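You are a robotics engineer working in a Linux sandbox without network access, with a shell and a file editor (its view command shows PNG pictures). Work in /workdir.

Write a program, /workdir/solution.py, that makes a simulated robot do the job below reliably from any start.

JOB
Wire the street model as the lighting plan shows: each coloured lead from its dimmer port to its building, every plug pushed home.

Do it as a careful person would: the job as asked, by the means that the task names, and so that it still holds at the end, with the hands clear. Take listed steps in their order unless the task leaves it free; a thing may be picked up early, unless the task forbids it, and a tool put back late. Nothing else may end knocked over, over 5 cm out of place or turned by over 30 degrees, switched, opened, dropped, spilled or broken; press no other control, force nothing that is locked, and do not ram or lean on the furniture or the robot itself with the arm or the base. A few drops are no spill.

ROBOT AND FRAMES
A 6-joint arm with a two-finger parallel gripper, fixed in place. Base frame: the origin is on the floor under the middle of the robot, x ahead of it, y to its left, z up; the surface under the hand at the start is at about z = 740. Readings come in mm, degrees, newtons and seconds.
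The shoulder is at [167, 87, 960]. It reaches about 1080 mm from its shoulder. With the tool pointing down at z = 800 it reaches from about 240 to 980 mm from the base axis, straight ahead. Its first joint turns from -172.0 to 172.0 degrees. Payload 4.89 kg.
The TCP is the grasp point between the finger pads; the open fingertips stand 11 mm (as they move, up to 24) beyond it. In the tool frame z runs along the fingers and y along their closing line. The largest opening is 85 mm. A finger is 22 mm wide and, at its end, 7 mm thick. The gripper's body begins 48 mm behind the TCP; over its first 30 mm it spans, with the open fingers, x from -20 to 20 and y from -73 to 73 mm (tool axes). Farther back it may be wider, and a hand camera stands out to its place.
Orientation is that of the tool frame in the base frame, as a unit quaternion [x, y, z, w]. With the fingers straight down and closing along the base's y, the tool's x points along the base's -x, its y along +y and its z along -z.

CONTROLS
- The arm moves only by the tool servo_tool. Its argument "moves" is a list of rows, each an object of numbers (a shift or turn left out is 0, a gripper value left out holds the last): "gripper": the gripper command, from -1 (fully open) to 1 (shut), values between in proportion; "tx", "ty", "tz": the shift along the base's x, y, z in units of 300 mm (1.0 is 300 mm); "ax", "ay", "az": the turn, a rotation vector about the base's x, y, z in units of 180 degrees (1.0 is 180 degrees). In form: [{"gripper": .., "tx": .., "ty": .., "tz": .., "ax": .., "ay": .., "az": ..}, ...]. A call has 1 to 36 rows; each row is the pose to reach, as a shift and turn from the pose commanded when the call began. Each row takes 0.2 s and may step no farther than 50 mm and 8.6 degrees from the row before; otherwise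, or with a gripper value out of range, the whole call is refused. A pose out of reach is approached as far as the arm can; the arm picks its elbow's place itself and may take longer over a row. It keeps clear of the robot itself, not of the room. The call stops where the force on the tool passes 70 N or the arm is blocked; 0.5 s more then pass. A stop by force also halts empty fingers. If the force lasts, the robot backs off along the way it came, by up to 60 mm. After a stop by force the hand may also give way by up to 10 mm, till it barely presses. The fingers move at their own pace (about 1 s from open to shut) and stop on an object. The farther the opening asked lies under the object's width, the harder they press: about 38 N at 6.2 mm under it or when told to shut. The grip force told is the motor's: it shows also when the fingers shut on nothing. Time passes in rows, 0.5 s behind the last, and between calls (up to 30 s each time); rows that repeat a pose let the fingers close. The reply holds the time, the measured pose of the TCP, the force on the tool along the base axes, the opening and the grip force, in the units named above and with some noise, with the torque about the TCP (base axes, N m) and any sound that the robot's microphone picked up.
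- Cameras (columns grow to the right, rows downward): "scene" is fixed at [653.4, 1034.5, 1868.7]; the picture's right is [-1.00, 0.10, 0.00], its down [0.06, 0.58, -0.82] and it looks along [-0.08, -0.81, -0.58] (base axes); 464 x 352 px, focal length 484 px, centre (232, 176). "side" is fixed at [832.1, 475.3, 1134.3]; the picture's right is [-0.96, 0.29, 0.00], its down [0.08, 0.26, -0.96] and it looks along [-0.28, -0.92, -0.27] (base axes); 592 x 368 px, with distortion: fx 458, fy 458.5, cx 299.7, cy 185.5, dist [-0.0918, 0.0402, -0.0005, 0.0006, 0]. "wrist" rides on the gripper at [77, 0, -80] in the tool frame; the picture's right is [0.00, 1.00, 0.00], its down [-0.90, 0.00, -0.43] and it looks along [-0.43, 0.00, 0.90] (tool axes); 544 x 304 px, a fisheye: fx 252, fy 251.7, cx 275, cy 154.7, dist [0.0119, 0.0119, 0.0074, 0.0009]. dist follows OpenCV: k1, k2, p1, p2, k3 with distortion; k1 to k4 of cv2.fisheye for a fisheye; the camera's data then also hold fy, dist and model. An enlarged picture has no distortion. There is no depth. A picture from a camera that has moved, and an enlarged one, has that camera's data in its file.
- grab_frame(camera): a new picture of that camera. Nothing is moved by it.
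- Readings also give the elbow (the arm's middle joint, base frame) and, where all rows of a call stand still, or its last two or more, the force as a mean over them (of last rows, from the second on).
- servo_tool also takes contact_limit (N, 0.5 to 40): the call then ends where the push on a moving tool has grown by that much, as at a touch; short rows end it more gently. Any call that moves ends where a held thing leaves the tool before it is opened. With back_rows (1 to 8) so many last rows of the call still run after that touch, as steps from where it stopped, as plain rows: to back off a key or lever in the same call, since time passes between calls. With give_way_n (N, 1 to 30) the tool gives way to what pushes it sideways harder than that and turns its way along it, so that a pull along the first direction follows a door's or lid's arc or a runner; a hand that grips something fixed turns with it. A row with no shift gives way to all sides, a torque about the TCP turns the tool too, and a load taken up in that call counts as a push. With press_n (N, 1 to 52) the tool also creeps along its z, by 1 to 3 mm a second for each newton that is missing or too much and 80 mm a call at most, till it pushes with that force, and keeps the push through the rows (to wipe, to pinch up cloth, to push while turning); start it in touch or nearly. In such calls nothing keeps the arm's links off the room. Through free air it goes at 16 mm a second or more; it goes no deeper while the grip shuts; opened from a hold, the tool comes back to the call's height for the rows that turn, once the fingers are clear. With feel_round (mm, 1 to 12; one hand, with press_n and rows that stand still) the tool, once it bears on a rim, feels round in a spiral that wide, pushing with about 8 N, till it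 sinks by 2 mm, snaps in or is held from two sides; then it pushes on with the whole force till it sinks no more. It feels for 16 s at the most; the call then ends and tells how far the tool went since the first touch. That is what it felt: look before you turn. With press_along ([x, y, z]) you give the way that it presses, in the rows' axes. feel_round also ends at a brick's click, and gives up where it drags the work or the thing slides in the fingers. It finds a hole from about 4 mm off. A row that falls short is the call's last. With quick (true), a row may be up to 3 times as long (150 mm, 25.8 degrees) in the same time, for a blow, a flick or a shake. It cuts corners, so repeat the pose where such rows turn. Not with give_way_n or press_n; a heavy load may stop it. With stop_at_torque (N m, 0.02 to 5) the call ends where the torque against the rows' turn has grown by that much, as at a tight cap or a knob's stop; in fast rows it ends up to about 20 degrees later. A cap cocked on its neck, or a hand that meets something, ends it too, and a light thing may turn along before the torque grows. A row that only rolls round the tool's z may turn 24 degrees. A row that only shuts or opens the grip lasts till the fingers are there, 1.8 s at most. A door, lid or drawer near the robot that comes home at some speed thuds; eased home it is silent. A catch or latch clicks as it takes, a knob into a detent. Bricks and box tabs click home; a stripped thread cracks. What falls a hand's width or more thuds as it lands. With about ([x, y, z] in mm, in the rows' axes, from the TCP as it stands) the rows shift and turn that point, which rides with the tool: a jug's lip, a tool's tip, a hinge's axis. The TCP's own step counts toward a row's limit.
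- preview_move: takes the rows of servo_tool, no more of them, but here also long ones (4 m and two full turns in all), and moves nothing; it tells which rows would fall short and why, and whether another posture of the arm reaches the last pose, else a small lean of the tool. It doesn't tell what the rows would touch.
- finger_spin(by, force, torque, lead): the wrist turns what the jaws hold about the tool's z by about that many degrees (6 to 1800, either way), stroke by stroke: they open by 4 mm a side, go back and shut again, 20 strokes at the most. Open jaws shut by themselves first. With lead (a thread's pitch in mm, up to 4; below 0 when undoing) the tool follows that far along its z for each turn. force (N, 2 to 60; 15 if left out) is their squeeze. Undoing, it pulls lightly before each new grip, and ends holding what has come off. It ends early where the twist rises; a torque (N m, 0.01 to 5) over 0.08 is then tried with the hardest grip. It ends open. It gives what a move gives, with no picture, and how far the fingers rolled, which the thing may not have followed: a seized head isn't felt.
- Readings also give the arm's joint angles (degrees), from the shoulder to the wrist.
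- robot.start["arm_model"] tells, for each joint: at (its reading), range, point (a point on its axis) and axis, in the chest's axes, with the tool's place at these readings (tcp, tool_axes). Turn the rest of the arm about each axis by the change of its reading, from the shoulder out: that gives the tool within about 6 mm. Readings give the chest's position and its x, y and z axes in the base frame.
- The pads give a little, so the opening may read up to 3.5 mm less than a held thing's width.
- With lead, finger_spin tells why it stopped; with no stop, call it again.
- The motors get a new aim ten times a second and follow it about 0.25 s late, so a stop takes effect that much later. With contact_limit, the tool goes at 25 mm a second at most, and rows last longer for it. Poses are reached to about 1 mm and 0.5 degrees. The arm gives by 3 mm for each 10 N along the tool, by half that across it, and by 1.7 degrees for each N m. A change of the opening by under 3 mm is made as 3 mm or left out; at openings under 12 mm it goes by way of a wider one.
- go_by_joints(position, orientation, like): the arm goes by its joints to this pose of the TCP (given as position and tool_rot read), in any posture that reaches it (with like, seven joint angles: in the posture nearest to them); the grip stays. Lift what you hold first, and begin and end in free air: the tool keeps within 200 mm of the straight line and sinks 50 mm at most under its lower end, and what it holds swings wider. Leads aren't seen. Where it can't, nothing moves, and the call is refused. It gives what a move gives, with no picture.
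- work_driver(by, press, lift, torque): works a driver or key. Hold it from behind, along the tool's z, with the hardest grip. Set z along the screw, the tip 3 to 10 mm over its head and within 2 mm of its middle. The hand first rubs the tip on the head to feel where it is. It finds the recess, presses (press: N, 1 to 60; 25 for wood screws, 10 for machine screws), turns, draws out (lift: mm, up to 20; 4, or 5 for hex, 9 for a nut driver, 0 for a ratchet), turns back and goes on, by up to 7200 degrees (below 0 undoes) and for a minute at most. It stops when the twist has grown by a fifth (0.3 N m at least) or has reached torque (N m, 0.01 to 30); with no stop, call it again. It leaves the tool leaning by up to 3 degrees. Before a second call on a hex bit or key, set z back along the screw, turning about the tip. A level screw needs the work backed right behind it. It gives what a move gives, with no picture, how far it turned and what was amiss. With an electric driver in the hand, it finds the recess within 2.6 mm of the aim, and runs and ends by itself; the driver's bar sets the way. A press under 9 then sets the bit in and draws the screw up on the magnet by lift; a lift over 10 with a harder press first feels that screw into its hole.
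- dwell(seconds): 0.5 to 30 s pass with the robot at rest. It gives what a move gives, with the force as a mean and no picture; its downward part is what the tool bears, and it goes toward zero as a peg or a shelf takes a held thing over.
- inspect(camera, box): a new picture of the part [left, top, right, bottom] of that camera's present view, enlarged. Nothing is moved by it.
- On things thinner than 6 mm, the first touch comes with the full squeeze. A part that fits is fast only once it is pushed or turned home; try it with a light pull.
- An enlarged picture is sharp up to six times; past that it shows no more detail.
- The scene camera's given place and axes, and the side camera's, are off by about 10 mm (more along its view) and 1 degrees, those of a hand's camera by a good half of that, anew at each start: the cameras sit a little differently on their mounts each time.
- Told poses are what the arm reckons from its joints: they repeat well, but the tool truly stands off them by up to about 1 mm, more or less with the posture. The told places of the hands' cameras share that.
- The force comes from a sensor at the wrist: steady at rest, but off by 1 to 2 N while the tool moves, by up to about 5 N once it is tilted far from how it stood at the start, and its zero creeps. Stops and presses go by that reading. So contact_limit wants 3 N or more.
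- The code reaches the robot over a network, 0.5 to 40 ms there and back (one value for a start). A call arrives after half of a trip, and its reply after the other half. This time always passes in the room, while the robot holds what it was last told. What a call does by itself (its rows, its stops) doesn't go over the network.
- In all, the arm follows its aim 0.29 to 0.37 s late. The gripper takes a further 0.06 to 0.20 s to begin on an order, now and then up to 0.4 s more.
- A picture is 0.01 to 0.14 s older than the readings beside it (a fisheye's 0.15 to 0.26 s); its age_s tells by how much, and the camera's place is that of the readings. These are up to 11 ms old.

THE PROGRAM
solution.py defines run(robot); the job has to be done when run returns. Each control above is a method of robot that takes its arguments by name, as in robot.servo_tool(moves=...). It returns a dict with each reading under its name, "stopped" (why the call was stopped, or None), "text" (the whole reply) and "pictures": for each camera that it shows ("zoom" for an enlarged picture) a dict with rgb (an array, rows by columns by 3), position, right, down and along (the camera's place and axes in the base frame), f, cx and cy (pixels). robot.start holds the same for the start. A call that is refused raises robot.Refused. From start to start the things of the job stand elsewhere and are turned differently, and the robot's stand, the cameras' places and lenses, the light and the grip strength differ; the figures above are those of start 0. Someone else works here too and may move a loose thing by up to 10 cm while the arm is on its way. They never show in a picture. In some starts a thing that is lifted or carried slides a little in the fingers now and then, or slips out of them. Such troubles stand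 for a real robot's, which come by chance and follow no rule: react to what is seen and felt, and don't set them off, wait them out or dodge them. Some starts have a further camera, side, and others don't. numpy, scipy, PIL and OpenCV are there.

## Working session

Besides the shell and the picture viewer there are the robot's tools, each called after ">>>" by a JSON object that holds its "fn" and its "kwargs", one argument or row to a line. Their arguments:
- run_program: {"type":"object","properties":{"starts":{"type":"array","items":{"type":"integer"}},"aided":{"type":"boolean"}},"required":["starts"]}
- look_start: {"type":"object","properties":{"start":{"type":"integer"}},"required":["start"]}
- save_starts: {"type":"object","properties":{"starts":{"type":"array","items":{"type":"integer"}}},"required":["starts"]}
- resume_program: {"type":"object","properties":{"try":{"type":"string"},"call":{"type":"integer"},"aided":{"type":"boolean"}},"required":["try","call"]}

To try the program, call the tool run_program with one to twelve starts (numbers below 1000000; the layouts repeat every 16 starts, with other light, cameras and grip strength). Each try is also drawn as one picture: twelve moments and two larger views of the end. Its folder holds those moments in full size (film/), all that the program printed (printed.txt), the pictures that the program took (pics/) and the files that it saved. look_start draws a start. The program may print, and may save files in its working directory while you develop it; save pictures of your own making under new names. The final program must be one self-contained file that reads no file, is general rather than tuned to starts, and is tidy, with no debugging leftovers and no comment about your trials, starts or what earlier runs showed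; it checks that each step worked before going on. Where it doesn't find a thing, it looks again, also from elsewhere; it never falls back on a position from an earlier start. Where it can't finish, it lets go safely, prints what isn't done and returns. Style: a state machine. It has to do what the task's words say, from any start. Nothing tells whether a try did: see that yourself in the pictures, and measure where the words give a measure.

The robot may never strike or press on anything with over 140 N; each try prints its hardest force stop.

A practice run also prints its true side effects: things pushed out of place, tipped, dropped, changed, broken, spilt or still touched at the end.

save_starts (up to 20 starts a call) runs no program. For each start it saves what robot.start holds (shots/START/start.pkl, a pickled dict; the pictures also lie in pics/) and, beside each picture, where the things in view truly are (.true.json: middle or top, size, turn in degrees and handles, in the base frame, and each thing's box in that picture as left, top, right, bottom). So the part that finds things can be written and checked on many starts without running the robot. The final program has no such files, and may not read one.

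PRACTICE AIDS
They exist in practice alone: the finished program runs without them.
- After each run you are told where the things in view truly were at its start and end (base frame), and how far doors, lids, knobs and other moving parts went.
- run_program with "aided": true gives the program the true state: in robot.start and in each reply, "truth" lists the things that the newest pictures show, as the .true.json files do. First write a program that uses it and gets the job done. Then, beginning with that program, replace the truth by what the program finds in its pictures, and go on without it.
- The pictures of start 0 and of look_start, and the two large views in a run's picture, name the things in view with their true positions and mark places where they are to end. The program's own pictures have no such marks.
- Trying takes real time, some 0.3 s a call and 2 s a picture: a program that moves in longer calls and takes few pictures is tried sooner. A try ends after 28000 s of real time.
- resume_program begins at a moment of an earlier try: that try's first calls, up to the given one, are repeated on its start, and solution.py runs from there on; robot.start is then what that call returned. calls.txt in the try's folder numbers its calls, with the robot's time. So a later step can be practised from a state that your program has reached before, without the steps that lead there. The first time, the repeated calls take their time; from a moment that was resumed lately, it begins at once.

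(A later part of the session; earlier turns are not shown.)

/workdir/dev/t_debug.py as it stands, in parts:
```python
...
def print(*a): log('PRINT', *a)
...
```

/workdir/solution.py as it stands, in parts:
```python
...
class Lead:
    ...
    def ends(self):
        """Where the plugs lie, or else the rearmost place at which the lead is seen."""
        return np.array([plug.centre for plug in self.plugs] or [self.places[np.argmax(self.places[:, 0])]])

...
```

>>> {"fn": "run_program", "kwargs": {
  "starts": [4000,4001,4002,4003,4004,4005,4006,4007]
}}

```text
start 4000: the program ran to its end; ended at 846 s after 425 calls; force stops 0; side effects: none; picture: runs/043_start4000/film.png
truly, at the start (base frame, mm): red model lead middle [199.0, -564.0, 743.0]; red plug middle [282.0, -662.0, 747.0], turned -149.0 degrees; red plug middle [245.0, -685.0, 747.0], turned -149.0 degrees; blue model lead middle [748.0, -223.0, 744.0]; blue plug middle [803.0, -291.0, 747.0], turned -105.0 degrees; blue plug middle [791.0, -334.0, 747.0], turned -105.0 degrees; yellow model lead middle [328.0, -574.0, 743.0]; yellow plug middle [404.0, -681.0, 747.0], turned -158.0 degrees; yellow plug middle [363.0, -697.0, 747.0], turned -158.0 degrees; green model lead middle [804.0, -213.0, 743.0]; green plug middle [911.0, -285.0, 747.0], turned -134.0 degrees; green plug middle [881.0, -317.0, 747.0], turned -134.0 degrees; white model lead middle [64.0, -735.0, 743.0]; white plug middle [189.0, -768.0, 747.0], turned -115.0 degrees; white plug middle [170.0, -808.0, 747.0], turned -115.0 degrees
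truly, at the end (base frame, mm): red model lead middle [487.0, -208.0, 757.0]; red plug middle [528.0, -327.0, 778.0], turned -135.0 degrees; red plug middle [608.0, -247.0, 778.0], turned -134.0 degrees; blue model lead middle [424.0, -327.0, 762.0]; blue plug middle [503.0, -353.0, 778.0], turned -135.0 degrees; blue plug middle [387.0, -468.0, 778.0], turned -135.0 degrees; yellow model lead middle [480.0, -220.0, 764.0]; yellow plug middle [649.0, -206.0, 778.0], turned -135.0 degrees; yellow plug middle [477.0, -378.0, 778.0], turned -135.0 degrees; green model lead middle [333.0, -369.0, 756.0]; green plug middle [346.0, -509.0, 778.0], turned -136.0 degrees; green plug middle [451.0, -403.0, 778.0], turned -134.0 degrees; white model lead middle [425.0, -284.0, 775.0]; white plug middle [426.0, -429.0, 777.0], turned -135.0 degrees; white plug middle [567.0, -288.0, 777.0], turned -133.0 degrees; lighting plan middle [718.0, -621.0, 872.0], turned -143.0 degrees

start 4001: the program ran to its end; ended at 691 s after 389 calls; force stops 0; side effects: none; picture: runs/043_start4001/film.png
truly, at the start (base frame, mm): red model lead middle [387.0, -775.0, 746.0]; red plug middle [516.0, -775.0, 747.0], turned -104.0 degrees; red plug middle [506.0, -818.0, 747.0], turned -104.0 degrees; blue model lead middle [798.0, -137.0, 743.0]; blue plug middle [916.0, -188.0, 747.0], turned -124.0 degrees; blue plug middle [892.0, -225.0, 747.0], turned -124.0 degrees; yellow model lead middle [430.0, -451.0, 743.0]; yellow plug middle [480.0, -570.0, 747.0], turned -167.0 degrees; yellow plug middle [437.0, -580.0, 747.0], turned -167.0 degrees; green model lead middle [936.0, -76.0, 743.0]; green plug middle [1049.0, -139.0, 747.0], turned -129.0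 degrees; green plug middle [1021.0, -173.0, 747.0], turned -129.0 degrees; white model lead middle [303.0, -596.0, 743.0]; white plug middle [360.0, -712.0, 747.0], turned -164.0 degrees; white plug middle [318.0, -724.0, 747.0], turned -164.0 degrees
truly, at the end (base frame, mm): red model lead middle [631.0, -210.0, 756.0]; red plug middle [669.0, -327.0, 778.0], turned -135.0 degrees; red plug middle [749.0, -247.0, 778.0], turned -135.0 degrees; blue model lead middle [509.0, -344.0, 757.0]; blue plug middle [529.0, -468.0, 778.0], turned -136.0 degrees; blue plug middle [644.0, -353.0, 778.0], turned -134.0 degrees; yellow model lead middle [641.0, -230.0, 758.0]; yellow plug middle [619.0, -378.0, 778.0], turned -135.0 degrees; yellow plug middle [790.0, -206.0, 778.0], turned -135.0 degrees; green model lead middle [474.0, -367.0, 758.0]; green plug middle [488.0, -509.0, 778.0], turned -136.0 degrees; green plug middle [593.0, -403.0, 778.0], turned -135.0 degrees; white model lead middle [566.0, -296.0, 759.0]; white plug middle [568.0, -429.0, 778.0], turned -136.0 degrees; white plug middle [708.0, -288.0, 778.0], turned -135.0 degrees; lighting plan middle [864.0, -605.0, 872.0], turned -152.0 degrees

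start 4002: the program ran to its end; ended at 675 s after 380 calls; force stops 0; side effects: none; picture: runs/043_start4002/film.png
truly, at the start (base frame, mm): red model lead middle [307.0, -497.0, 743.0]; red plug middle [403.0, -584.0, 747.0], turned -142.0 degrees; red plug middle [368.0, -611.0, 747.0], turned -142.0 degrees; blue model lead middle [829.0, 4.0, 743.0]; blue plug middle [882.0, -114.0, 747.0], turned -166.0 degrees; blue plug middle [840.0, -125.0, 747.0], turned -165.0 degrees; yellow model lead middle [438.0, -508.0, 743.0]; yellow plug middle [528.0, -600.0, 747.0], turned -126.0 degrees; green model lead middle [963.0, -61.0, 743.0]; green plug middle [1057.0, -150.0, 747.0], turned -143.0 degrees; green plug middle [1022.0, -176.0, 747.0], turned -143.0 degrees; white model lead middle [227.0, -607.0, 743.0]; white plug middle [346.0, -658.0, 747.0], turned -123.0 degrees; white plug middle [322.0, -695.0, 747.0], turned -123.0 degrees
truly, at the end (base frame, mm): red model lead middle [589.0, -104.0, 756.0]; red plug middle [634.0, -221.0, 778.0], turned -135.0 degrees; red plug middle [714.0, -141.0, 778.0], turned -135.0 degrees; blue model lead middle [475.0, -237.0, 758.0]; blue plug middle [493.0, -361.0, 778.0], turned -136.0 degrees; blue plug middle [608.0, -247.0, 778.0], turned -134.0 degrees; yellow model lead middle [607.0, -125.0, 760.0]; yellow plug middle [583.0, -272.0, 778.0], turned -135.0 degrees; yellow plug middle [755.0, -100.0, 778.0], turned -134.0 degrees; green model lead middle [440.0, -260.0, 757.0]; green plug middle [453.0, -403.0, 778.0], turned -136.0 degrees; green plug middle [558.0, -297.0, 778.0], turned -135.0 degrees; white model lead middle [531.0, -181.0, 760.0]; white plug middle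 [532.0, -323.0, 778.0], turned -135.0 degrees; white plug middle [673.0, -182.0, 778.0], turned -135.0 degrees; lighting plan middle [902.0, -460.0, 872.0], turned -119.0 degrees

start 4003: the program ran to its end; ended at 762 s after 403 calls; force stops 0; side effects: none; picture: runs/043_start4003/film.png
truly, at the start (base frame, mm): red model lead middle [427.0, -800.0, 745.0]; red plug middle [553.0, -834.0, 747.0], turned -120.0 degrees; red plug middle [531.0, -872.0, 747.0], turned -120.0 degrees; blue model lead middle [831.0, -221.0, 744.0]; blue plug middle [903.0, -327.0, 747.0], turned -156.0 degrees; yellow model lead middle [378.0, -608.0, 743.0]; yellow plug middle [442.0, -721.0, 747.0], turned -164.0 degrees; yellow plug middle [400.0, -733.0, 747.0], turned -164.0 degrees; green model lead middle [789.0, -191.0, 744.0]; green plug middle [919.0, -188.0, 747.0], turned -100.0 degrees; green plug middle [910.0, -233.0, 747.0], turned -98.0 degrees; white model lead middle [308.0, -790.0, 743.0]; white plug middle [371.0, -902.0, 747.0], turned -160.0 degrees; white plug middle [330.0, -917.0, 747.0], turned -160.0 degrees
truly, at the end (base frame, mm): red model lead middle [555.0, -296.0, 762.0]; red plug middle [679.0, -318.0, 778.0], turned -135.0 degrees; red plug middle [599.0, -398.0, 778.0], turned -135.0 degrees; blue model lead middle [442.0, -405.0, 758.0]; blue plug middle [458.0, -539.0, 778.0], turned -135.0 degrees; blue plug middle [573.0, -423.0, 777.0], turned -135.0 degrees; yellow model lead middle [551.0, -297.0, 763.0]; yellow plug middle [548.0, -449.0, 778.0], turned -135.0 degrees; yellow plug middle [719.0, -277.0, 777.0], turned -134.0 degrees; green model lead middle [385.0, -442.0, 752.0]; green plug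 middle [522.0, -474.0, 778.0], turned -135.0 degrees; green plug middle [417.0, -580.0, 778.0], turned -135.0 degrees; white model lead middle [502.0, -358.0, 759.0]; white plug middle [497.0, -500.0, 778.0], turned -136.0 degrees; white plug middle [638.0, -359.0, 778.0], turned -135.0 degrees; lighting plan middle [778.0, -697.0, 872.0], turned -124.0 degrees

start 4004: the program ran to its end; ended at 692 s after 370 calls; force stops 0; side effects: none; picture: runs/043_start4004/film.png
truly, at the start (base frame, mm): red model lead middle [269.0, -737.0, 744.0]; red plug middle [391.0, -775.0, 747.0], turned -121.0 degrees; red plug middle [372.0, -817.0, 747.0], turned -121.0 degrees; blue model lead middle [750.0, -72.0, 743.0]; blue plug middle [794.0, -193.0, 747.0], turned -170.0 degrees; blue plug middle [750.0, -200.0, 747.0], turned -170.0 degrees; yellow model lead middle [241.0, -515.0, 743.0]; yellow plug middle [338.0, -601.0, 747.0], turned -141.0 degrees; yellow plug middle [304.0, -628.0, 747.0], turned -141.0 degrees; green model lead middle [736.0, -199.0, 744.0]; green plug middle [848.0, -241.0, 747.0], turned -106.0 degrees; green plug middle [836.0, -284.0, 747.0], turned -106.0 degrees; white model lead middle [282.0, -724.0, 745.0]; white plug middle [316.0, -850.0, 747.0], turned -164.0 degrees; white plug middle [259.0, -850.0, 747.0], turned 174.0 degrees
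truly, at the end (base frame, mm): red model lead middle [473.0, -230.0, 760.0]; red plug middle [528.0, -327.0, 778.0], turned -135.0 degrees; red plug middle [608.0, -247.0, 778.0], turned -134.0 degrees; blue model lead middle [385.0, -335.0, 755.0]; blue plug middle [387.0, -468.0, 778.0], turned -135.0 degrees; blue plug middle [503.0, -353.0, 778.0], turned -135.0 degrees; yellow model lead middle [499.0, -229.0, 762.0]; yellow plug middle [477.0, -378.0, 778.0], turned -135.0 degrees; yellow plug middle [649.0, -206.0, 778.0], turned -135.0 degrees; green model lead middle [323.0, -385.0, 756.0]; green plug middle [346.0, -509.0, 778.0], turned -135.0 degrees; green plug middle [452.0, -404.0, 778.0], turned -135.0 degrees; white model lead middle [409.0, -283.0, 759.0]; white plug middle [426.0, -429.0, 778.0], turned -135.0 degrees; white plug middle [567.0, -288.0, 778.0], turned -134.0 degrees; lighting plan middle [729.0, -569.0, 872.0], turned -150.0 degrees

start 4005: the program ran to its end; ended at 723 s after 408 calls; force stops 0; side effects: none; picture: runs/043_start4005/film.png
truly, at the start (base frame, mm): red model lead middle [318.0, -732.0, 743.0]; red plug middle [426.0, -802.0, 747.0], turned -132.0 degrees; red plug middle [397.0, -834.0, 747.0], turned -132.0 degrees; blue model lead middle [691.0, -181.0, 743.0]; blue plug middle [800.0, -238.0, 747.0], turned -116.0 degrees; blue plug middle [781.0, -278.0, 747.0], turned -116.0 degrees; yellow model lead middle [326.0, -560.0, 743.0]; yellow plug middle [424.0, -647.0, 747.0], turned -148.0 degrees; yellow plug middle [387.0, -670.0, 747.0], turned -148.0 degrees; green model lead middle [812.0, -177.0, 743.0]; green plug middle [891.0, -275.0, 747.0], turned -143.0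 degrees; green plug middle [856.0, -301.0, 747.0], turned -143.0 degrees; white model lead middle [158.0, -736.0, 743.0]; white plug middle [279.0, -781.0, 747.0], turned -120.0 degrees; white plug middle [257.0, -819.0, 747.0], turned -120.0 degrees
truly, at the end (base frame, mm): red model lead middle [465.0, -278.0, 768.0]; red plug middle [528.0, -327.0, 778.0], turned -135.0 degrees; red plug middle [608.0, -247.0, 778.0], turned -134.0 degrees; blue model lead middle [387.0, -330.0, 763.0]; blue plug middle [387.0, -468.0, 778.0], turned -136.0 degrees; blue plug middle [503.0, -353.0, 778.0], turned -135.0 degrees; yellow model lead middle [500.0, -229.0, 759.0]; yellow plug middle [477.0, -378.0, 778.0], turned -135.0 degrees; yellow plug middle [649.0, -206.0, 778.0], turned -134.0 degrees; green model lead middle [367.0, -360.0, 770.0]; green plug middle [347.0, -509.0, 778.0], turned -136.0 degrees; green plug middle [452.0, -403.0, 778.0], turned -135.0 degrees; white model lead middle [413.0, -287.0, 767.0]; white plug middle [426.0, -429.0, 778.0], turned -135.0 degrees; white plug middle [567.0, -288.0, 778.0], turned -135.0 degrees; lighting plan middle [710.0, -678.0, 872.0], turned -151.0 degrees

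start 4006: the program ran to its end; ended at 649 s after 371 calls; force stops 0; side effects: none; picture: runs/043_start4006/film.png
truly, at the start (base frame, mm): red model lead middle [248.0, -620.0, 743.0]; red plug middle [328.0, -721.0, 747.0], turned -151.0 degrees; red plug middle [290.0, -742.0, 747.0], turned -151.0 degrees; blue model lead middle [786.0, -254.0, 743.0]; blue plug middle [903.0, -306.0, 747.0], turned -123.0 degrees; blue plug middle [879.0, -343.0, 747.0], turned -123.0 degrees; yellow model lead middle [355.0, -676.0, 743.0]; yellow plug middle [462.0, -738.0, 747.0], turned -119.0 degrees; yellow plug middle [440.0, -777.0, 747.0], turned -119.0 degrees; green model lead middle [814.0, -120.0, 743.0]; green plug middle [940.0, -148.0, 747.0], turned -112.0 degrees; green plug middle [923.0, -189.0, 747.0], turned -112.0 degrees; white model lead middle [306.0, -796.0, 743.0]; white plug middle [379.0, -902.0, 747.0], turned -155.0 degrees; white plug middle [339.0, -921.0, 747.0], turned -155.0 degrees
truly, at the end (base frame, mm): red model lead middle [554.0, -279.0, 755.0]; red plug middle [599.0, -398.0, 778.0], turned -135.0 degrees; red plug middle [678.0, -318.0, 778.0], turned -135.0 degrees; blue model lead middle [435.0, -418.0, 759.0]; blue plug middle [458.0, -538.0, 778.0], turned -136.0 degrees; blue plug middle [573.0, -423.0, 778.0], turned -134.0 degrees; yellow model lead middle [568.0, -302.0, 765.0]; yellow plug middle [548.0, -449.0, 778.0], turned -135.0 degrees; yellow plug middle [720.0, -277.0, 778.0], turned -135.0 degrees; green model lead middle [397.0, -442.0, 758.0]; green plug middle [417.0, -579.0, 778.0], turned -136.0 degrees; green plug middle [522.0, -474.0, 778.0], turned -135.0 degrees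; white model lead middle [496.0, -359.0, 760.0]; white plug middle [497.0, -500.0, 778.0], turned -135.0 degrees; white plug middle [638.0, -359.0, 778.0], turned -135.0 degrees; lighting plan middle [782.0, -639.0, 872.0], turned -129.0 degrees

start 4007: the program ran to its end; ended at 749 s after 408 calls; force stops 0; side effects: none; picture: runs/043_start4007/film.png
truly, at the start (base frame, mm): red model lead middle [418.0, -719.0, 743.0]; red plug middle [531.0, -776.0, 747.0], turned -122.0 degrees; red plug middle [508.0, -813.0, 747.0], turned -122.0 degrees; blue model lead middle [954.0, -222.0, 743.0]; blue plug middle [1041.0, -321.0, 747.0], turned -160.0 degrees; blue plug middle [1000.0, -336.0, 747.0], turned -160.0 degrees; yellow model lead middle [481.0, -579.0, 743.0]; yellow plug middle [559.0, -685.0, 747.0], turned -166.0 degrees; yellow plug middle [517.0, -696.0, 747.0], turned -166.0 degrees; green model lead middle [904.0, -167.0, 744.0]; green plug middle [1021.0, -200.0, 747.0], turned -101.0 degrees; green plug middle [1013.0, -243.0, 747.0], turned -101.0 degrees; white model lead middle [274.0, -725.0, 743.0]; white plug middle [401.0, -751.0, 747.0], turned -111.0 degrees; white plug middle [385.0, -792.0, 747.0], turned -111.0 degrees
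truly, at the end (base frame, mm): red model lead middle [628.0, -208.0, 755.0]; red plug middle [669.0, -327.0, 778.0], turned -136.0 degrees; red plug middle [749.0, -247.0, 778.0], turned -135.0 degrees; blue model lead middle [517.0, -333.0, 757.0]; blue plug middle [529.0, -468.0, 778.0], turned -136.0 degrees; blue plug middle [644.0, -353.0, 778.0], turned -134.0 degrees; yellow model lead middle [634.0, -223.0, 772.0]; yellow plug middle [619.0, -378.0, 777.0], turned -136.0 degrees; yellow plug middle [790.0, -206.0, 778.0], turned -135.0 degrees; green model lead middle [465.0, -379.0, 756.0]; green plug middle [488.0, -509.0, 778.0], turned -135.0 degrees; green plug middle [593.0, -404.0, 777.0], turned -134.0 degrees; white model lead middle [567.0, -288.0, 761.0]; white plug middle [568.0, -429.0, 778.0], turned -135.0 degrees; white plug middle [708.0, -288.0, 778.0], turned -135.0 degrees; lighting plan middle [871.0, -590.0, 872.0], turned -120.0 degrees
```

```bash
cd /workdir; md5sum solution.py; ls -d runs/04[3-9]*; cat runs/043*/printed.txt
```

```text
e0e4418e838db4ec2ad5a51f0c1ccd95  solution.py
runs/043_start4000
runs/043_start4001
runs/043_start4002
runs/043_start4003
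runs/043_start4004
runs/043_start4005
runs/043_start4006
runs/043_start4007
```

>>> {"fn": "run_program", "kwargs": {
  "starts": [4008,4009,4010,4011,4012,4013,4014,4015]
}}

```text
start 4008: the program ran to its end; ended at 835 s after 455 calls; force stops 0; side effects: none; picture: runs/044_start4008/film.png
truly, at the start (base frame, mm): red model lead middle [450.0, -719.0, 743.0]; red plug middle [528.0, -822.0, 747.0], turned -152.0 degrees; red plug middle [489.0, -843.0, 747.0], turned -153.0 degrees; blue model lead middle [811.0, -161.0, 743.0]; blue plug middle [894.0, -259.0, 747.0], turned -150.0 degrees; blue plug middle [856.0, -281.0, 747.0], turned -150.0 degrees; yellow model lead middle [479.0, -669.0, 744.0]; yellow plug middle [595.0, -658.0, 747.0], turned -143.0 degrees; yellow plug middle [566.0, -697.0, 747.0], turned -147.0 degrees; green model lead middle [907.0, -233.0, 743.0]; green plug middle [969.0, -331.0, 747.0], turned -136.0 degrees; green plug middle [937.0, -361.0, 747.0], turned -136.0 degrees; white model lead middle [199.0, -659.0, 743.0]; white plug middle [295.0, -746.0, 747.0], turned -142.0 degrees; white plug middle [260.0, -773.0, 747.0], turned -142.0 degrees
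truly, at the end (base frame, mm): red model lead middle [571.0, -314.0, 765.0]; red plug middle [634.0, -362.0, 777.0], turned -135.0 degrees; red plug middle [714.0, -283.0, 778.0], turned -134.0 degrees; blue model lead middle [489.0, -365.0, 760.0]; blue plug middle [494.0, -503.0, 778.0], turned -136.0 degrees; blue plug middle [609.0, -388.0, 777.0], turned -135.0 degrees; yellow model lead middle [594.0, -315.0, 761.0]; yellow plug middle [755.0, -242.0, 778.0], turned -135.0 degrees; yellow plug middle [583.0, -413.0, 778.0], turned -135.0 degrees; green model lead middle [475.0, -396.0, 765.0]; green plug middle [453.0, -544.0, 778.0], turned -136.0 degrees; green plug middle [558.0, -439.0, 778.0], turned -135.0 degrees; white model lead middle [520.0, -325.0, 765.0]; white plug middle [532.0, -464.0, 778.0], turned -135.0 degrees; white plug middle [673.0, -323.0, 778.0], turned -135.0 degrees; lighting plan middle [854.0, -651.0, 872.0], turned -125.0 degrees
the red plug isn't right home yet
the blue plug isn't right home yet

start 4009: the program ran to its end; ended at 774 s after 418 calls; force stops 0; side effects: none; picture: runs/044_start4009/film.png
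truly, at the start (base frame, mm): red model lead middle [385.0, -545.0, 744.0]; red plug middle [473.0, -641.0, 747.0], turned -141.0 degrees; red plug middle [436.0, -662.0, 747.0], turned -147.0 degrees; blue model lead middle [938.0, -199.0, 743.0]; blue plug middle [1050.0, -240.0, 747.0], turned -103.0 degrees; blue plug middle [1040.0, -283.0, 747.0], turned -103.0 degrees; yellow model lead middle [449.0, -543.0, 743.0]; yellow plug middle [531.0, -640.0, 747.0], turned -134.0 degrees; green model lead middle [955.0, -49.0, 743.0]; green plug middle [1064.0, -119.0, 747.0], turned -133.0 degrees; green plug middle [1034.0, -152.0, 747.0], turned -133.0 degrees; white model lead middle [413.0, -712.0, 743.0]; white plug middle [510.0, -796.0, 747.0], turned -141.0 degrees; white plug middle [476.0, -824.0, 747.0], turned -141.0 degrees
truly, at the end (base frame, mm): red model lead middle [664.0, -171.0, 754.0]; red plug middle [705.0, -292.0, 778.0], turned -135.0 degrees; red plug middle [785.0, -212.0, 779.0], turned -135.0 degrees; blue model lead middle [537.0, -316.0, 757.0]; blue plug middle [564.0, -432.0, 778.0], turned -143.0 degrees; blue plug middle [679.0, -317.0, 778.0], turned -135.0 degrees; yellow model lead middle [670.0, -191.0, 768.0]; yellow plug middle [654.0, -343.0, 778.0], turned -135.0 degrees; yellow plug middle [826.0, -171.0, 778.0], turned -135.0 degrees; green model lead middle [504.0, -337.0, 764.0]; green plug middle [523.0, -473.0, 778.0], turned -135.0 degrees; green plug middle [628.0, -368.0, 778.0], turned -135.0 degrees; white model lead middle [602.0, -254.0, 760.0]; white plug middle [603.0, -393.0, 778.0], turned -135.0 degrees; white plug middle [744.0, -253.0, 778.0], turned -135.0 degrees; lighting plan middle [807.0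, -666.0, 872.0], turned -146.0 degrees

start 4010: the program ran to its end; ended at 760 s after 414 calls; force stops 0; side effects: none; picture: runs/044_start4010/film.png
truly, at the start (base frame, mm): red model lead middle [487.0, -656.0, 743.0]; red plug middle [602.0, -702.0, 747.0], turned -161.0 degrees; blue model lead middle [779.0, -78.0, 743.0]; blue plug middle [879.0, -158.0, 747.0], turned -136.0 degrees; blue plug middle [850.0, -185.0, 747.0], turned -139.0 degrees; yellow model lead middle [327.0, -542.0, 743.0]; yellow plug middle [450.0, -580.0, 747.0], turned -117.0 degrees; yellow plug middle [430.0, -619.0, 747.0], turned -117.0 degrees; green model lead middle [887.0, -69.0, 743.0]; green plug middle [999.0, -136.0, 747.0], turned -125.0 degrees; green plug middle [972.0, -164.0, 747.0], turned -128.0 degrees; white model lead middle [264.0, -736.0, 743.0]; white plug middle [389.0, -766.0, 747.0], turned -113.0 degrees; white plug middle [372.0, -806.0, 747.0], turned -113.0 degrees
truly, at the end (base frame, mm): red model lead middle [591.0, -178.0, 755.0]; red plug middle [634.0, -292.0, 778.0], turned -135.0 degrees; red plug middle [714.0, -212.0, 778.0], turned -135.0 degrees; blue model lead middle [480.0, -297.0, 759.0]; blue plug middle [494.0, -432.0, 778.0], turned -135.0 degrees; blue plug middle [609.0, -317.0, 778.0], turned -135.0 degrees; yellow model lead middle [592.0, -188.0, 767.0]; yellow plug middle [583.0, -343.0, 778.0], turned -135.0 degrees; yellow plug middle [755.0, -171.0, 778.0], turned -135.0 degrees; green model lead middle [433.0, -341.0, 757.0]; green plug middle [453.0, -473.0, 778.0], turned -136.0 degrees; green plug middle [558.0, -368.0, 778.0], turned -135.0 degrees; white model lead middle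 [516.0, -256.0, 765.0]; white plug middle [532.0, -394.0, 778.0], turned -135.0 degrees; white plug middle [673.0, -253.0, 778.0], turned -135.0 degrees; lighting plan middle [867.0, -552.0, 872.0], turned -119.0 degrees

start 4011: the program ran to its end; ended at 697 s after 385 calls; force stops 0; side effects: none; picture: runs/044_start4011/film.png
truly, at the start (base frame, mm): red model lead middle [308.0, -688.0, 743.0]; blue model lead middle [680.0, -179.0, 743.0]; blue plug middle [794.0, -213.0, 747.0], turned -100.0 degrees; blue plug middle [786.0, -256.0, 747.0], turned -100.0 degrees; yellow model lead middle [275.0, -573.0, 743.0]; yellow plug middle [348.0, -679.0, 747.0], turned -134.0 degrees; green model lead middle [857.0, -78.0, 743.0]; green plug middle [951.0, -166.0, 747.0], turned -143.0 degrees; green plug middle [916.0, -193.0, 747.0], turned -143.0 degrees; white model lead middle [90.0, -664.0, 743.0]; white plug middle [186.0, -751.0, 747.0], turned -142.0 degrees; white plug middle [151.0, -778.0, 747.0], turned -142.0 degrees
truly, at the end (base frame, mm): red model lead middle [478.0, -218.0, 756.0]; red plug middle [528.0, -327.0, 778.0], turned -135.0 degrees; red plug middle [608.0, -247.0, 777.0], turned -133.0 degrees; blue model lead middle [369.0, -343.0, 756.0]; blue plug middle [387.0, -468.0, 778.0], turned -135.0 degrees; blue plug middle [502.0, -353.0, 778.0], turned -134.0 degrees; yellow model lead middle [501.0, -231.0, 758.0]; yellow plug middle [477.0, -378.0, 778.0], turned -135.0 degrees; yellow plug middle [649.0, -206.0, 777.0], turned -134.0 degrees; green model lead middle [334.0, -367.0, 757.0]; green plug middle [346.0, -509.0, 778.0], turned -136.0 degrees; green plug middle [452.0, -403.0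, 777.0], turned -135.0 degrees; white model lead middle [426.0, -287.0, 759.0]; white plug middle [426.0, -429.0, 778.0], turned -135.0 degrees; white plug middle [567.0, -288.0, 777.0], turned -134.0 degrees; lighting plan middle [801.0, -555.0, 872.0], turned -126.0 degrees

start 4012: the program ran to its end; ended at 692 s after 395 calls; force stops 0; side effects: none; picture: runs/044_start4012/film.png
truly, at the start (base frame, mm): red model lead middle [456.0, -750.0, 744.0]; red plug middle [581.0, -789.0, 747.0], turned -124.0 degrees; red plug middle [557.0, -825.0, 747.0], turned -124.0 degrees; blue model lead middle [838.0, -239.0, 743.0]; blue plug middle [930.0, -311.0, 747.0], turned -119.0 degrees; blue plug middle [909.0, -349.0, 747.0], turned -119.0 degrees; yellow model lead middle [413.0, -575.0, 743.0]; yellow plug middle [490.0, -680.0, 747.0], turned -158.0 degrees; yellow plug middle [450.0, -696.0, 747.0], turned -158.0 degrees; green model lead middle [835.0, -108.0, 743.0]; green plug middle [955.0, -154.0, 747.0], turned -121.0 degrees; green plug middle [933.0, -192.0, 747.0], turned -121.0 degrees; white model lead middle [365.0, -782.0, 743.0]; white plug middle [494.0, -780.0, 747.0], turned -99.0 degrees; white plug middle [487.0, -824.0, 747.0], turned -99.0 degrees
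truly, at the end (base frame, mm): red model lead middle [590.0, -245.0, 759.0]; red plug middle [634.0, -362.0, 778.0], turned -135.0 degrees; red plug middle [714.0, -282.0, 778.0], turned -135.0 degrees; blue model lead middle [477.0, -381.0, 759.0]; blue plug middle [494.0, -503.0, 778.0], turned -135.0 degrees; blue plug middle [608.0, -388.0, 778.0], turned -134.0 degrees; yellow model lead middle [605.0, -265.0, 762.0]; yellow plug middle [583.0, -413.0, 778.0], turned -136.0 degrees; yellow plug middle [755.0, -242.0, 778.0], turned -134.0 degrees; green model lead middle [432.0, -407.0, 757.0]; green plug middle [453.0, -544.0, 778.0], turned -136.0 degrees; green plug middle [558.0, -439.0, 778.0], turned -135.0 degrees; white model lead middle [531.0, -323.0, 761.0]; white plug middle [532.0, -464.0, 778.0], turned -135.0 degrees; white plug middle [673.0, -324.0, 778.0], turned -135.0 degrees; lighting plan middle [889.0, -596.0, 872.0], turned -133.0 degrees

start 4013: the program ran to its end; ended at 864 s after 438 calls; force stops 0; side effects: none; picture: runs/044_start4013/film.png
truly, at the start (base frame, mm): red model lead middle [368.0, -666.0, 748.0]; red plug middle [459.0, -757.0, 747.0], turned -148.0 degrees; red plug middle [421.0, -780.0, 747.0], turned -148.0 degrees; blue model lead middle [806.0, -118.0, 743.0]; blue plug middle [860.0, -235.0, 747.0], turned -165.0 degrees; blue plug middle [818.0, -246.0, 747.0], turned -165.0 degrees; yellow model lead middle [275.0, -668.0, 743.0]; yellow plug middle [404.0, -666.0, 747.0], turned -99.0 degrees; yellow plug middle [397.0, -710.0, 747.0], turned -99.0 degrees; green model lead middle [792.0, -17.0, 744.0]; green plug middle [900.0, -89.0, 747.0], turned -134.0 degrees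; green plug middle [869.0, -120.0, 747.0], turned -134.0 degrees; white model lead middle [204.0, -613.0, 744.0]; white plug middle [275.0, -721.0, 747.0], turned -155.0 degrees; white plug middle [235.0, -739.0, 747.0], turned -156.0 degrees
truly, at the end (base frame, mm): red model lead middle [517.0, -185.0, 755.0]; red plug middle [564.0, -291.0, 778.0], turned -136.0 degrees; red plug middle [643.0, -212.0, 778.0], turned -134.0 degrees; blue model lead middle [409.0, -300.0, 755.0]; blue plug middle [423.0, -432.0, 777.0], turned -137.0 degrees; blue plug middle [538.0, -317.0, 778.0], turned -134.0 degrees; yellow model lead middle [521.0, -188.0, 771.0]; yellow plug middle [684.0, -171.0, 778.0], turned 45.0 degrees; yellow plug middle [513.0, -343.0, 778.0], turned 45.0 degrees; green model lead middle [358.0, -344.0, 754.0]; green plug middle [382.0, -473.0, 778.0], turned -136.0 degrees; green plug middle [487.0, -368.0, 778.0], turned -134.0 degrees; white model lead middle [482.0, -237.0, 763.0]; white plug middle [461.0, -393.0, 778.0], turned -135.0 degrees; white plug middle [602.0, -253.0, 778.0], turned -135.0 degrees; lighting plan middle [715.0, -589.0, 872.0], turned -131.0 degrees
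pick: the fingers met something over the red plug
pick: the fingers met something over the red plug
the white plug isn't right home yet

start 4014: the program ran to its end; ended at 739 s after 414 calls; force stops 0; side effects: none; picture: runs/044_start4014/film.png
truly, at the start (base frame, mm): red model lead middle [195.0, -606.0, 744.0]; red plug middle [306.0, -685.0, 747.0], turned -136.0 degrees; red plug middle [264.0, -708.0, 747.0], turned -130.0 degrees; blue model lead middle [670.0, -123.0, 743.0]; blue plug middle [769.0, -205.0, 747.0], turned -139.0 degrees; blue plug middle [736.0, -234.0, 747.0], turned -139.0 degrees; yellow model lead middle [251.0, -590.0, 743.0]; yellow plug middle [379.0, -605.0, 747.0], turned -109.0 degrees; yellow plug middle [367.0, -647.0, 747.0], turned -110.0 degrees; green model lead middle [827.0, -153.0, 743.0]; green plug middle [937.0, -219.0, 747.0], turned -131.0 degrees; green plug middle [908.0, -252.0, 747.0], turned -131.0 degrees; white model lead middle [191.0, -731.0, 743.0]; white plug middle [268.0, -834.0, 747.0], turned -153.0 degrees; white plug middle [229.0, -854.0, 747.0], turned -153.0 degrees
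truly, at the end (base frame, mm): red model lead middle [486.0, -207.0, 754.0]; red plug middle [528.0, -327.0, 778.0], turned -135.0 degrees; red plug middle [608.0, -247.0, 778.0], turned -135.0 degrees; blue model lead middle [365.0, -343.0, 758.0]; blue plug middle [387.0, -468.0, 778.0], turned -135.0 degrees; blue plug middle [502.0, -353.0, 778.0], turned -134.0 degrees; yellow model lead middle [492.0, -223.0, 769.0]; yellow plug middle [477.0, -378.0, 778.0], turned -135.0 degrees; yellow plug middle [649.0, -206.0, 778.0], turned -135.0 degrees; green model lead middle [330.0, -368.0, 757.0]; green plug middle [346.0, -509.0, 778.0], turned -136.0 degrees; green plug middle [452.0, -403.0, 778.0], turned -135.0 degrees; white model lead middle [425.0, -288.0, 761.0]; white plug middle [426.0, -429.0, 778.0], turned -135.0 degrees; white plug middle [567.0, -288.0, 778.0], turned -135.0 degrees; lighting plan middle [705.0, -588.0, 872.0], turned -134.0 degrees
the yellow plug isn't right home yet

start 4015: the program ran to its end; ended at 862 s after 448 calls; force stops 0; side effects: none; picture: runs/044_start4015/film.png
truly, at the start (base frame, mm): red model lead middle [318.0, -715.0, 744.0]; red plug middle [411.0, -804.0, 747.0], turned -138.0 degrees; red plug middle [377.0, -829.0, 747.0], turned -144.0 degrees; blue model lead middle [813.0, -193.0, 743.0]; blue plug middle [882.0, -301.0, 747.0], turned -157.0 degrees; blue plug middle [842.0, -318.0, 747.0], turned -157.0 degrees; yellow model lead middle [369.0, -692.0, 744.0]; yellow plug middle [487.0, -718.0, 747.0], turned -114.0 degrees; yellow plug middle [481.0, -770.0, 747.0], turned -121.0 degrees; green model lead middle [859.0, -68.0, 743.0]; green plug middle [936.0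, -171.0, 747.0], turned -153.0 degrees; green plug middle [897.0, -191.0, 747.0], turned -153.0 degrees; white model lead middle [204.0, -784.0, 743.0]; white plug middle [322.0, -836.0, 747.0], turned -123.0 degrees; white plug middle [298.0, -872.0, 747.0], turned -123.0 degrees
truly, at the end (base frame, mm): red model lead middle [585.0, -317.0, 770.0]; red plug middle [634.0, -433.0, 778.0], turned -135.0 degrees; red plug middle [714.0, -353.0, 778.0], turned -134.0 degrees; blue model lead middle [476.0, -449.0, 756.0]; blue plug middle [494.0, -574.0, 778.0], turned -136.0 degrees; blue plug middle [608.0, -459.0, 778.0], turned -134.0 degrees; yellow model lead middle [592.0, -339.0, 757.0]; yellow plug middle [583.0, -484.0, 778.0], turned -136.0 degrees; yellow plug middle [755.0, -312.0, 778.0], turned -134.0 degrees; green model lead middle [438.0, -473.0, 757.0]; green plug middle [453.0, -615.0, 778.0], turned -136.0 degrees; green plug middle [558.0, -509.0, 777.0], turned -135.0 degrees; white model lead middle [536.0, -395.0, 758.0]; white plug middle [533.0, -535.0, 778.0], turned -136.0 degrees; white plug middle [672.0, -394.0, 777.0], turned -133.0 degrees; lighting plan middle [792.0, -777.0, 872.0], turned -119.0 degrees
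```

```bash
cd /workdir; md5sum solution.py runs/044_start4015/solution.py; python3 dev/x_frame.py 043 044; python3 - <<'P'
from PIL import Image, ImageDraw
import glob
runs=sorted(glob.glob('runs/04[34]_*'))
W=Image.new('RGB',(1800,1120))
for n,d in enumerate(runs):
    f=sorted(glob.glob(d+'/pics/*zoom.png'))[-3:]
    for k,p in enumerate(f[::-1]):
        im=Image.open(p).crop((0,290,544,500)).resize((300,116),Image.LANCZOS)
        W.paste(im,(900*(n%2)+300*k,140*(n//2)+20))
    ImageDraw.Draw(W).text((900*(n%2)+5,140*(n//2)+5),d[-4:])
W.save('dev/ends.png')
Image.open(sorted(glob.glob('runs/044_start4009/pics/*zoom.png'))[-1]).save('dev/check4009.png')
P
```

```text
e0e4418e838db4ec2ad5a51f0c1ccd95  solution.py
e0e4418e838db4ec2ad5a51f0c1ccd95  runs/044_start4015/solution.py
4000 -0.50 -0.50 -0.25 -0.25 -0.25  0.00 -0.25  0.00 -0.25 -0.25
4001  0.00 -0.25 -0.25  0.00  0.00  0.00  0.00  0.00  0.00  0.00
4002  0.00 -0.25 -0.25  0.00  0.00  0.00  0.00  0.00  0.00 -0.25
4003  0.25 -0.25 -0.25 -0.25  0.25 -0.25 -0.25 -0.25 -0.25 -0.50
4004  0.00  0.25  0.00 -0.25  0.00  0.00  0.00  0.00 -0.25 -0.25
4005 -0.25 -0.25 -0.25  0.25  0.25  0.25  0.25  0.25 -0.25 -0.25
4006 -0.25 -0.25 -0.50  0.00  0.00  0.00  0.00  0.00  0.00  0.00
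4007 -0.75 -0.75 -1.00 -0.25 -0.25  0.00 -0.25 -0.50 -0.25 -0.50
4008  0.25  0.25  0.00  0.75  0.75  0.50  0.50  0.50  0.25  0.25
4009 -0.25  0.00 -0.25 -0.25 -0.25  0.00 -0.25 -0.25 -0.25 -0.50
4010  0.00  0.00  0.00  0.00  0.25  0.25  0.25  0.00  0.25  0.00
4011  0.25  0.50  0.25  0.00  0.00  0.00  0.25  0.00  0.00  0.00
4012 -0.25 -0.25 -0.50 -0.25 -0.25 -0.25 -0.50 -0.50  0.00  0.00
4013  0.00  0.00  0.00  0.25  0.00  0.00  0.00  0.25  0.50  0.00
4014  0.25  0.25  0.00  0.25  0.25  0.25  0.25  0.25  0.50  0.25
4015  0.25  0.25  0.50  0.00  0.00  0.50  0.00  0.00  0.25  0.00
```

View /workdir/dev/ends.png

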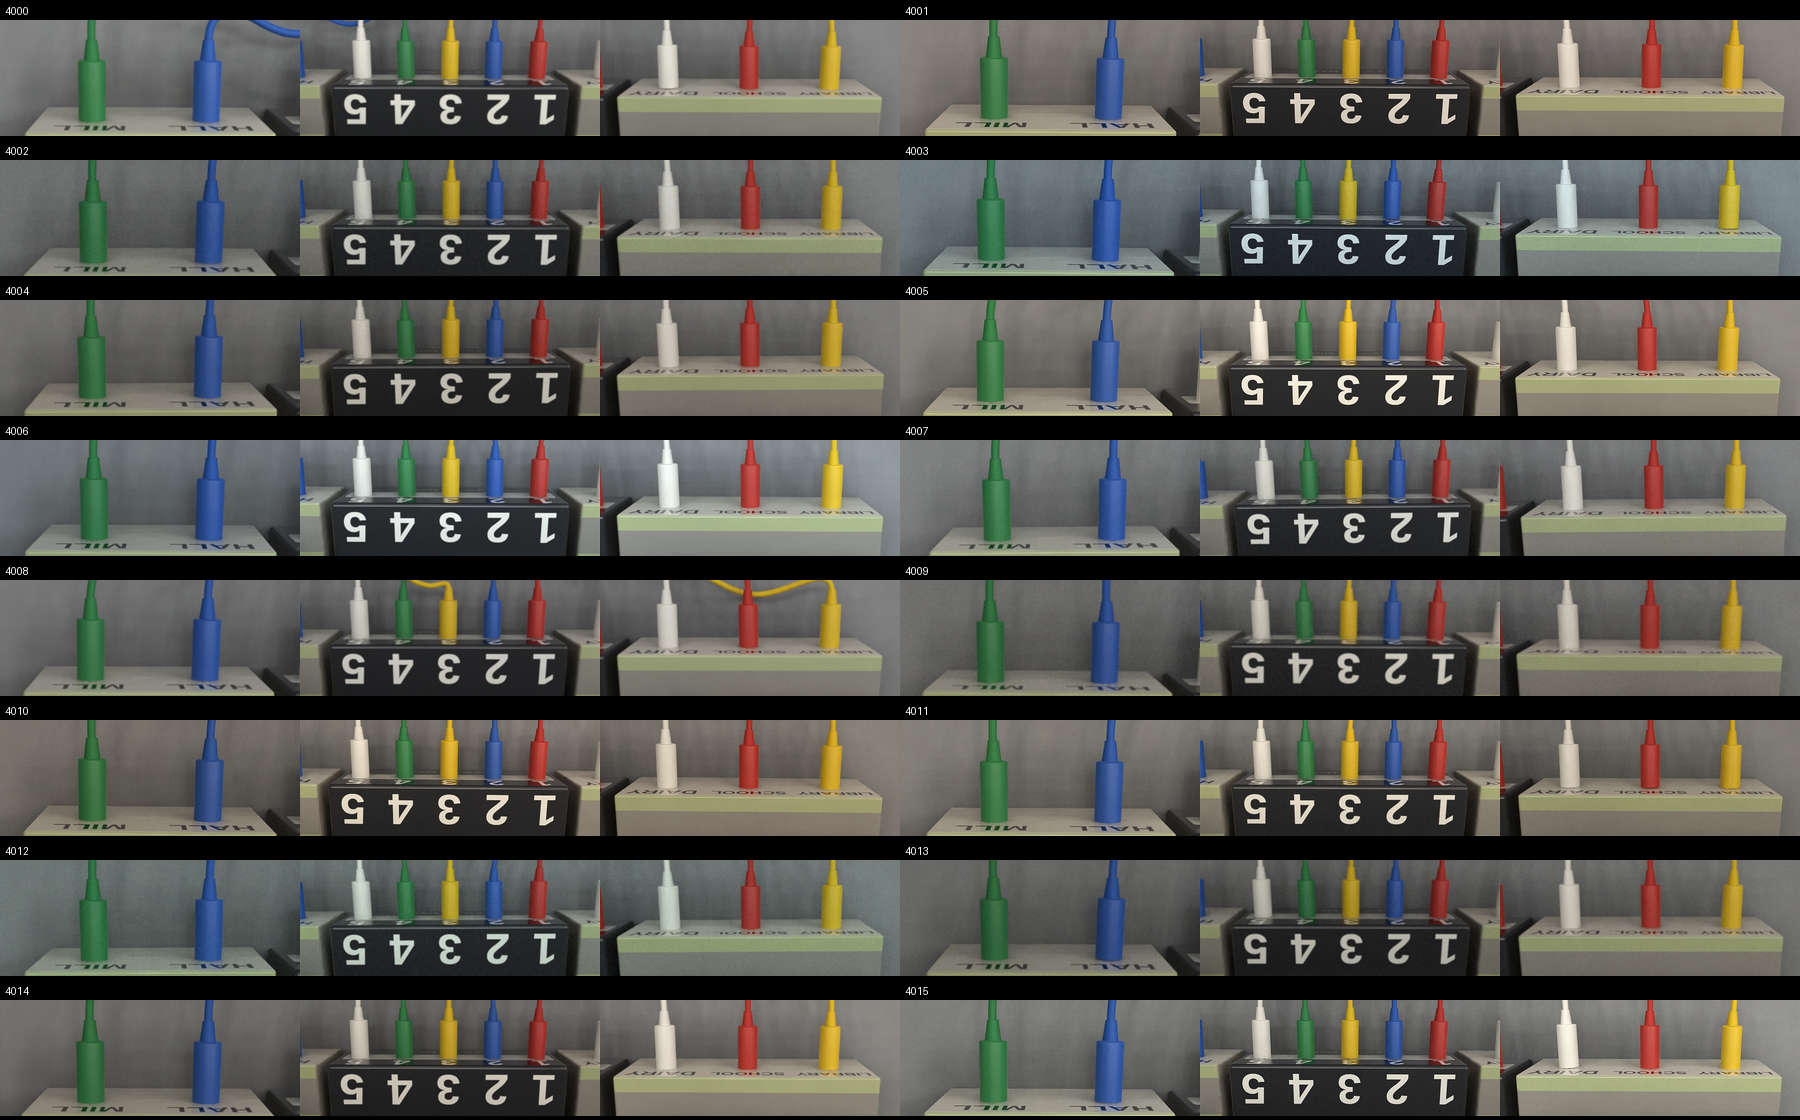

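View /workdir/dev/check4009.png

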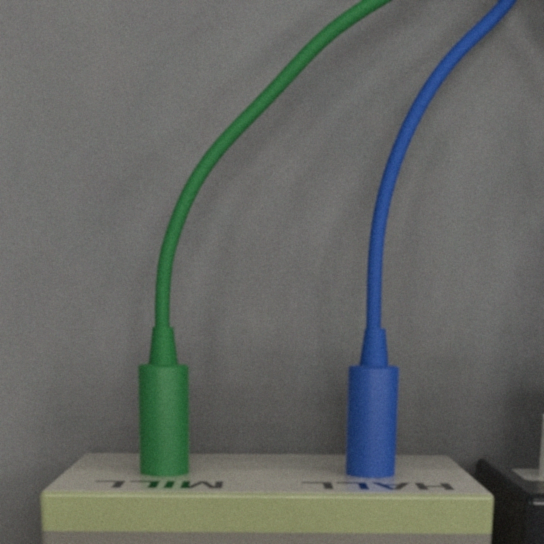

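```bash
cd /workdir && python3 - <<'P'
from PIL import Image
W=Image.new('RGB',(2048,960))
for n,d in enumerate(['043_start4000','044_start4008','044_start4013','044_start4015']):
    W.paste(Image.open(f'runs/{d}/film.png').crop((0,0,1280,600)).resize((1024,480),Image.LANCZOS),(1024*(n%2),480*(n//2)))
W.save('dev/films.png')
import glob,json
import numpy as np
# a loose end that was searched for in vain shows as two 4-tile surveys soon after a single picture
for d in sorted(glob.glob('runs/04[34]_*')):
    L=[l.split() for l in open(d+'/calls.txt')]; s=''.join('I' if l[-1]=='inspect' else 's' for l in L)
    import re
    print(d[-4:],'searches for a loose end:',len(re.findall(r'sIs{1,3}Is{1,3}IIIIs{1,3}IIIIs',s[40:])))
P
md5sum solution.py
```

```text
4000 searches for a loose end: 1
4001 searches for a loose end: 0
4002 searches for a loose end: 0
4003 searches for a loose end: 0
4004 searches for a loose end: 0
4005 searches for a loose end: 0
4006 searches for a loose end: 0
4007 searches for a loose end: 0
4008 searches for a loose end: 1
4009 searches for a loose end: 0
4010 searches for a loose end: 0
4011 searches for a loose end: 0
4012 searches for a loose end: 0
4013 searches for a loose end: 0
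4014 searches for a loose end: 0
4015 searches for a loose end: 2
e0e4418e838db4ec2ad5a51f0c1ccd95  solution.py
```

View /workdir/dev/films.png

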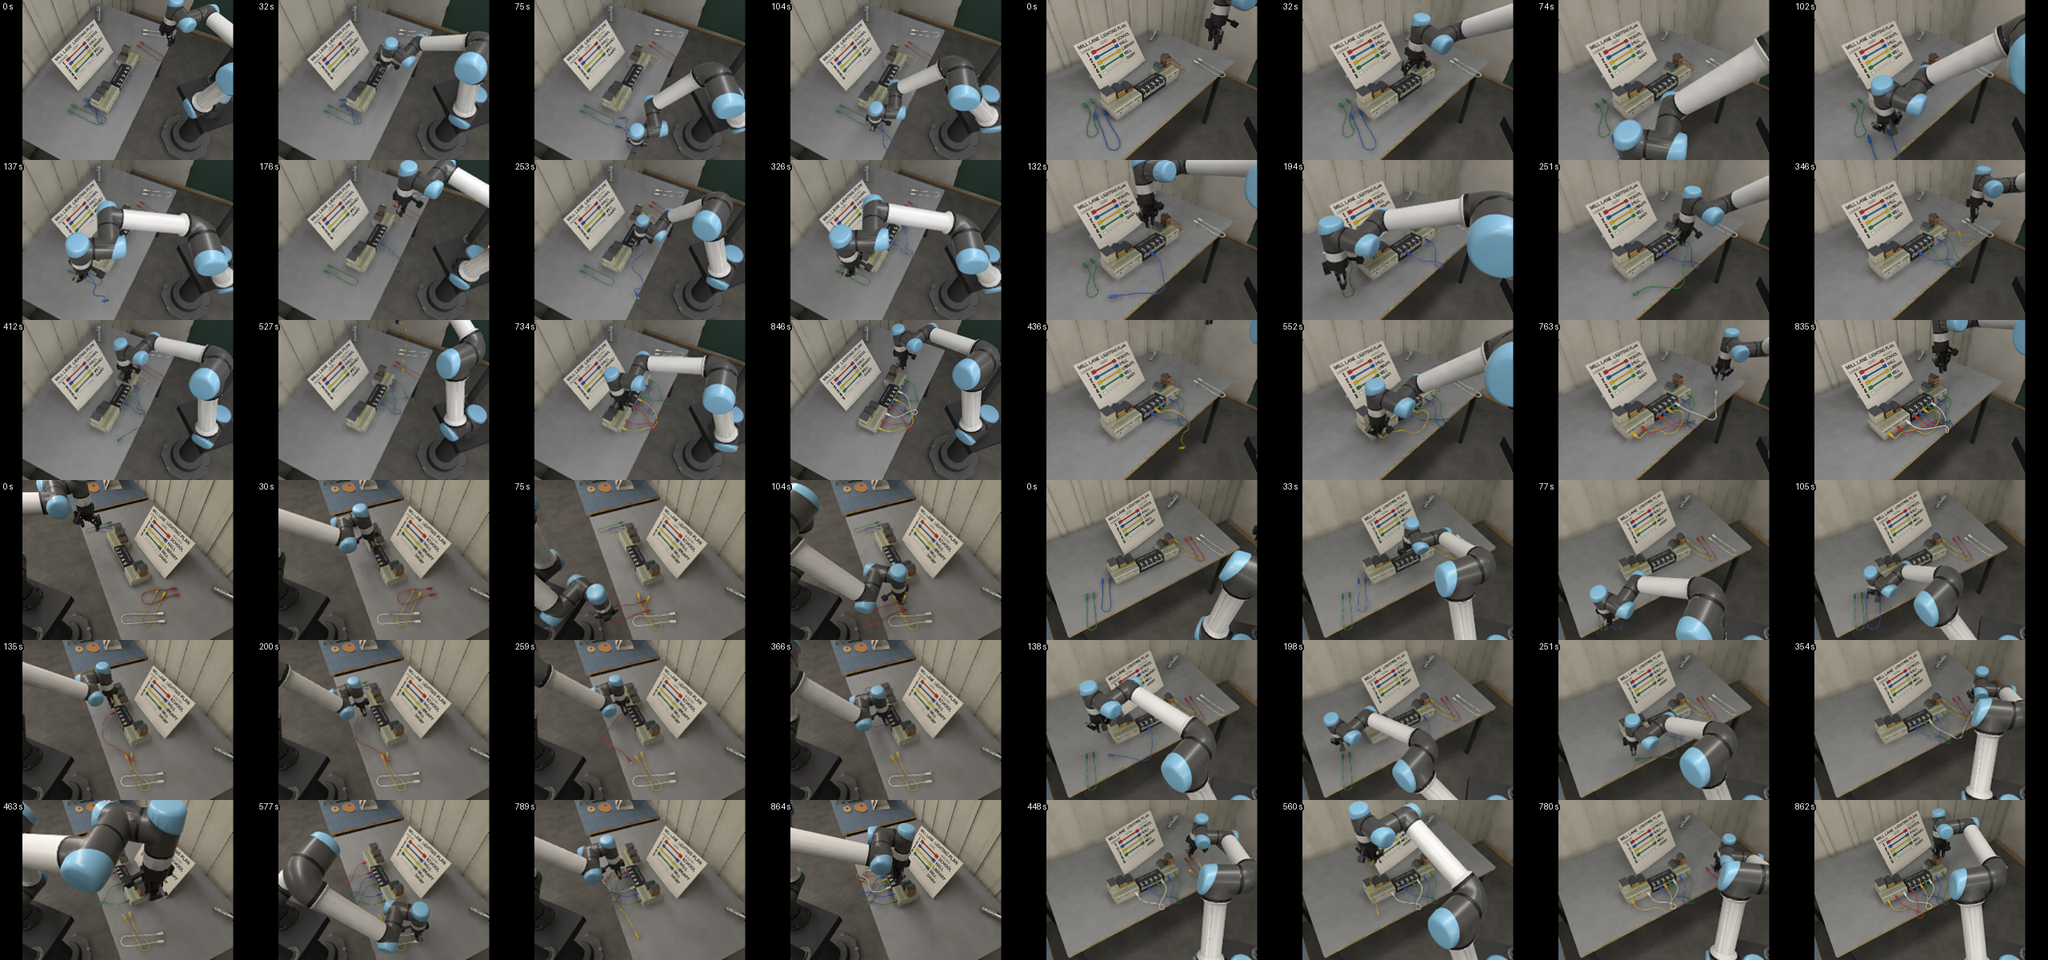

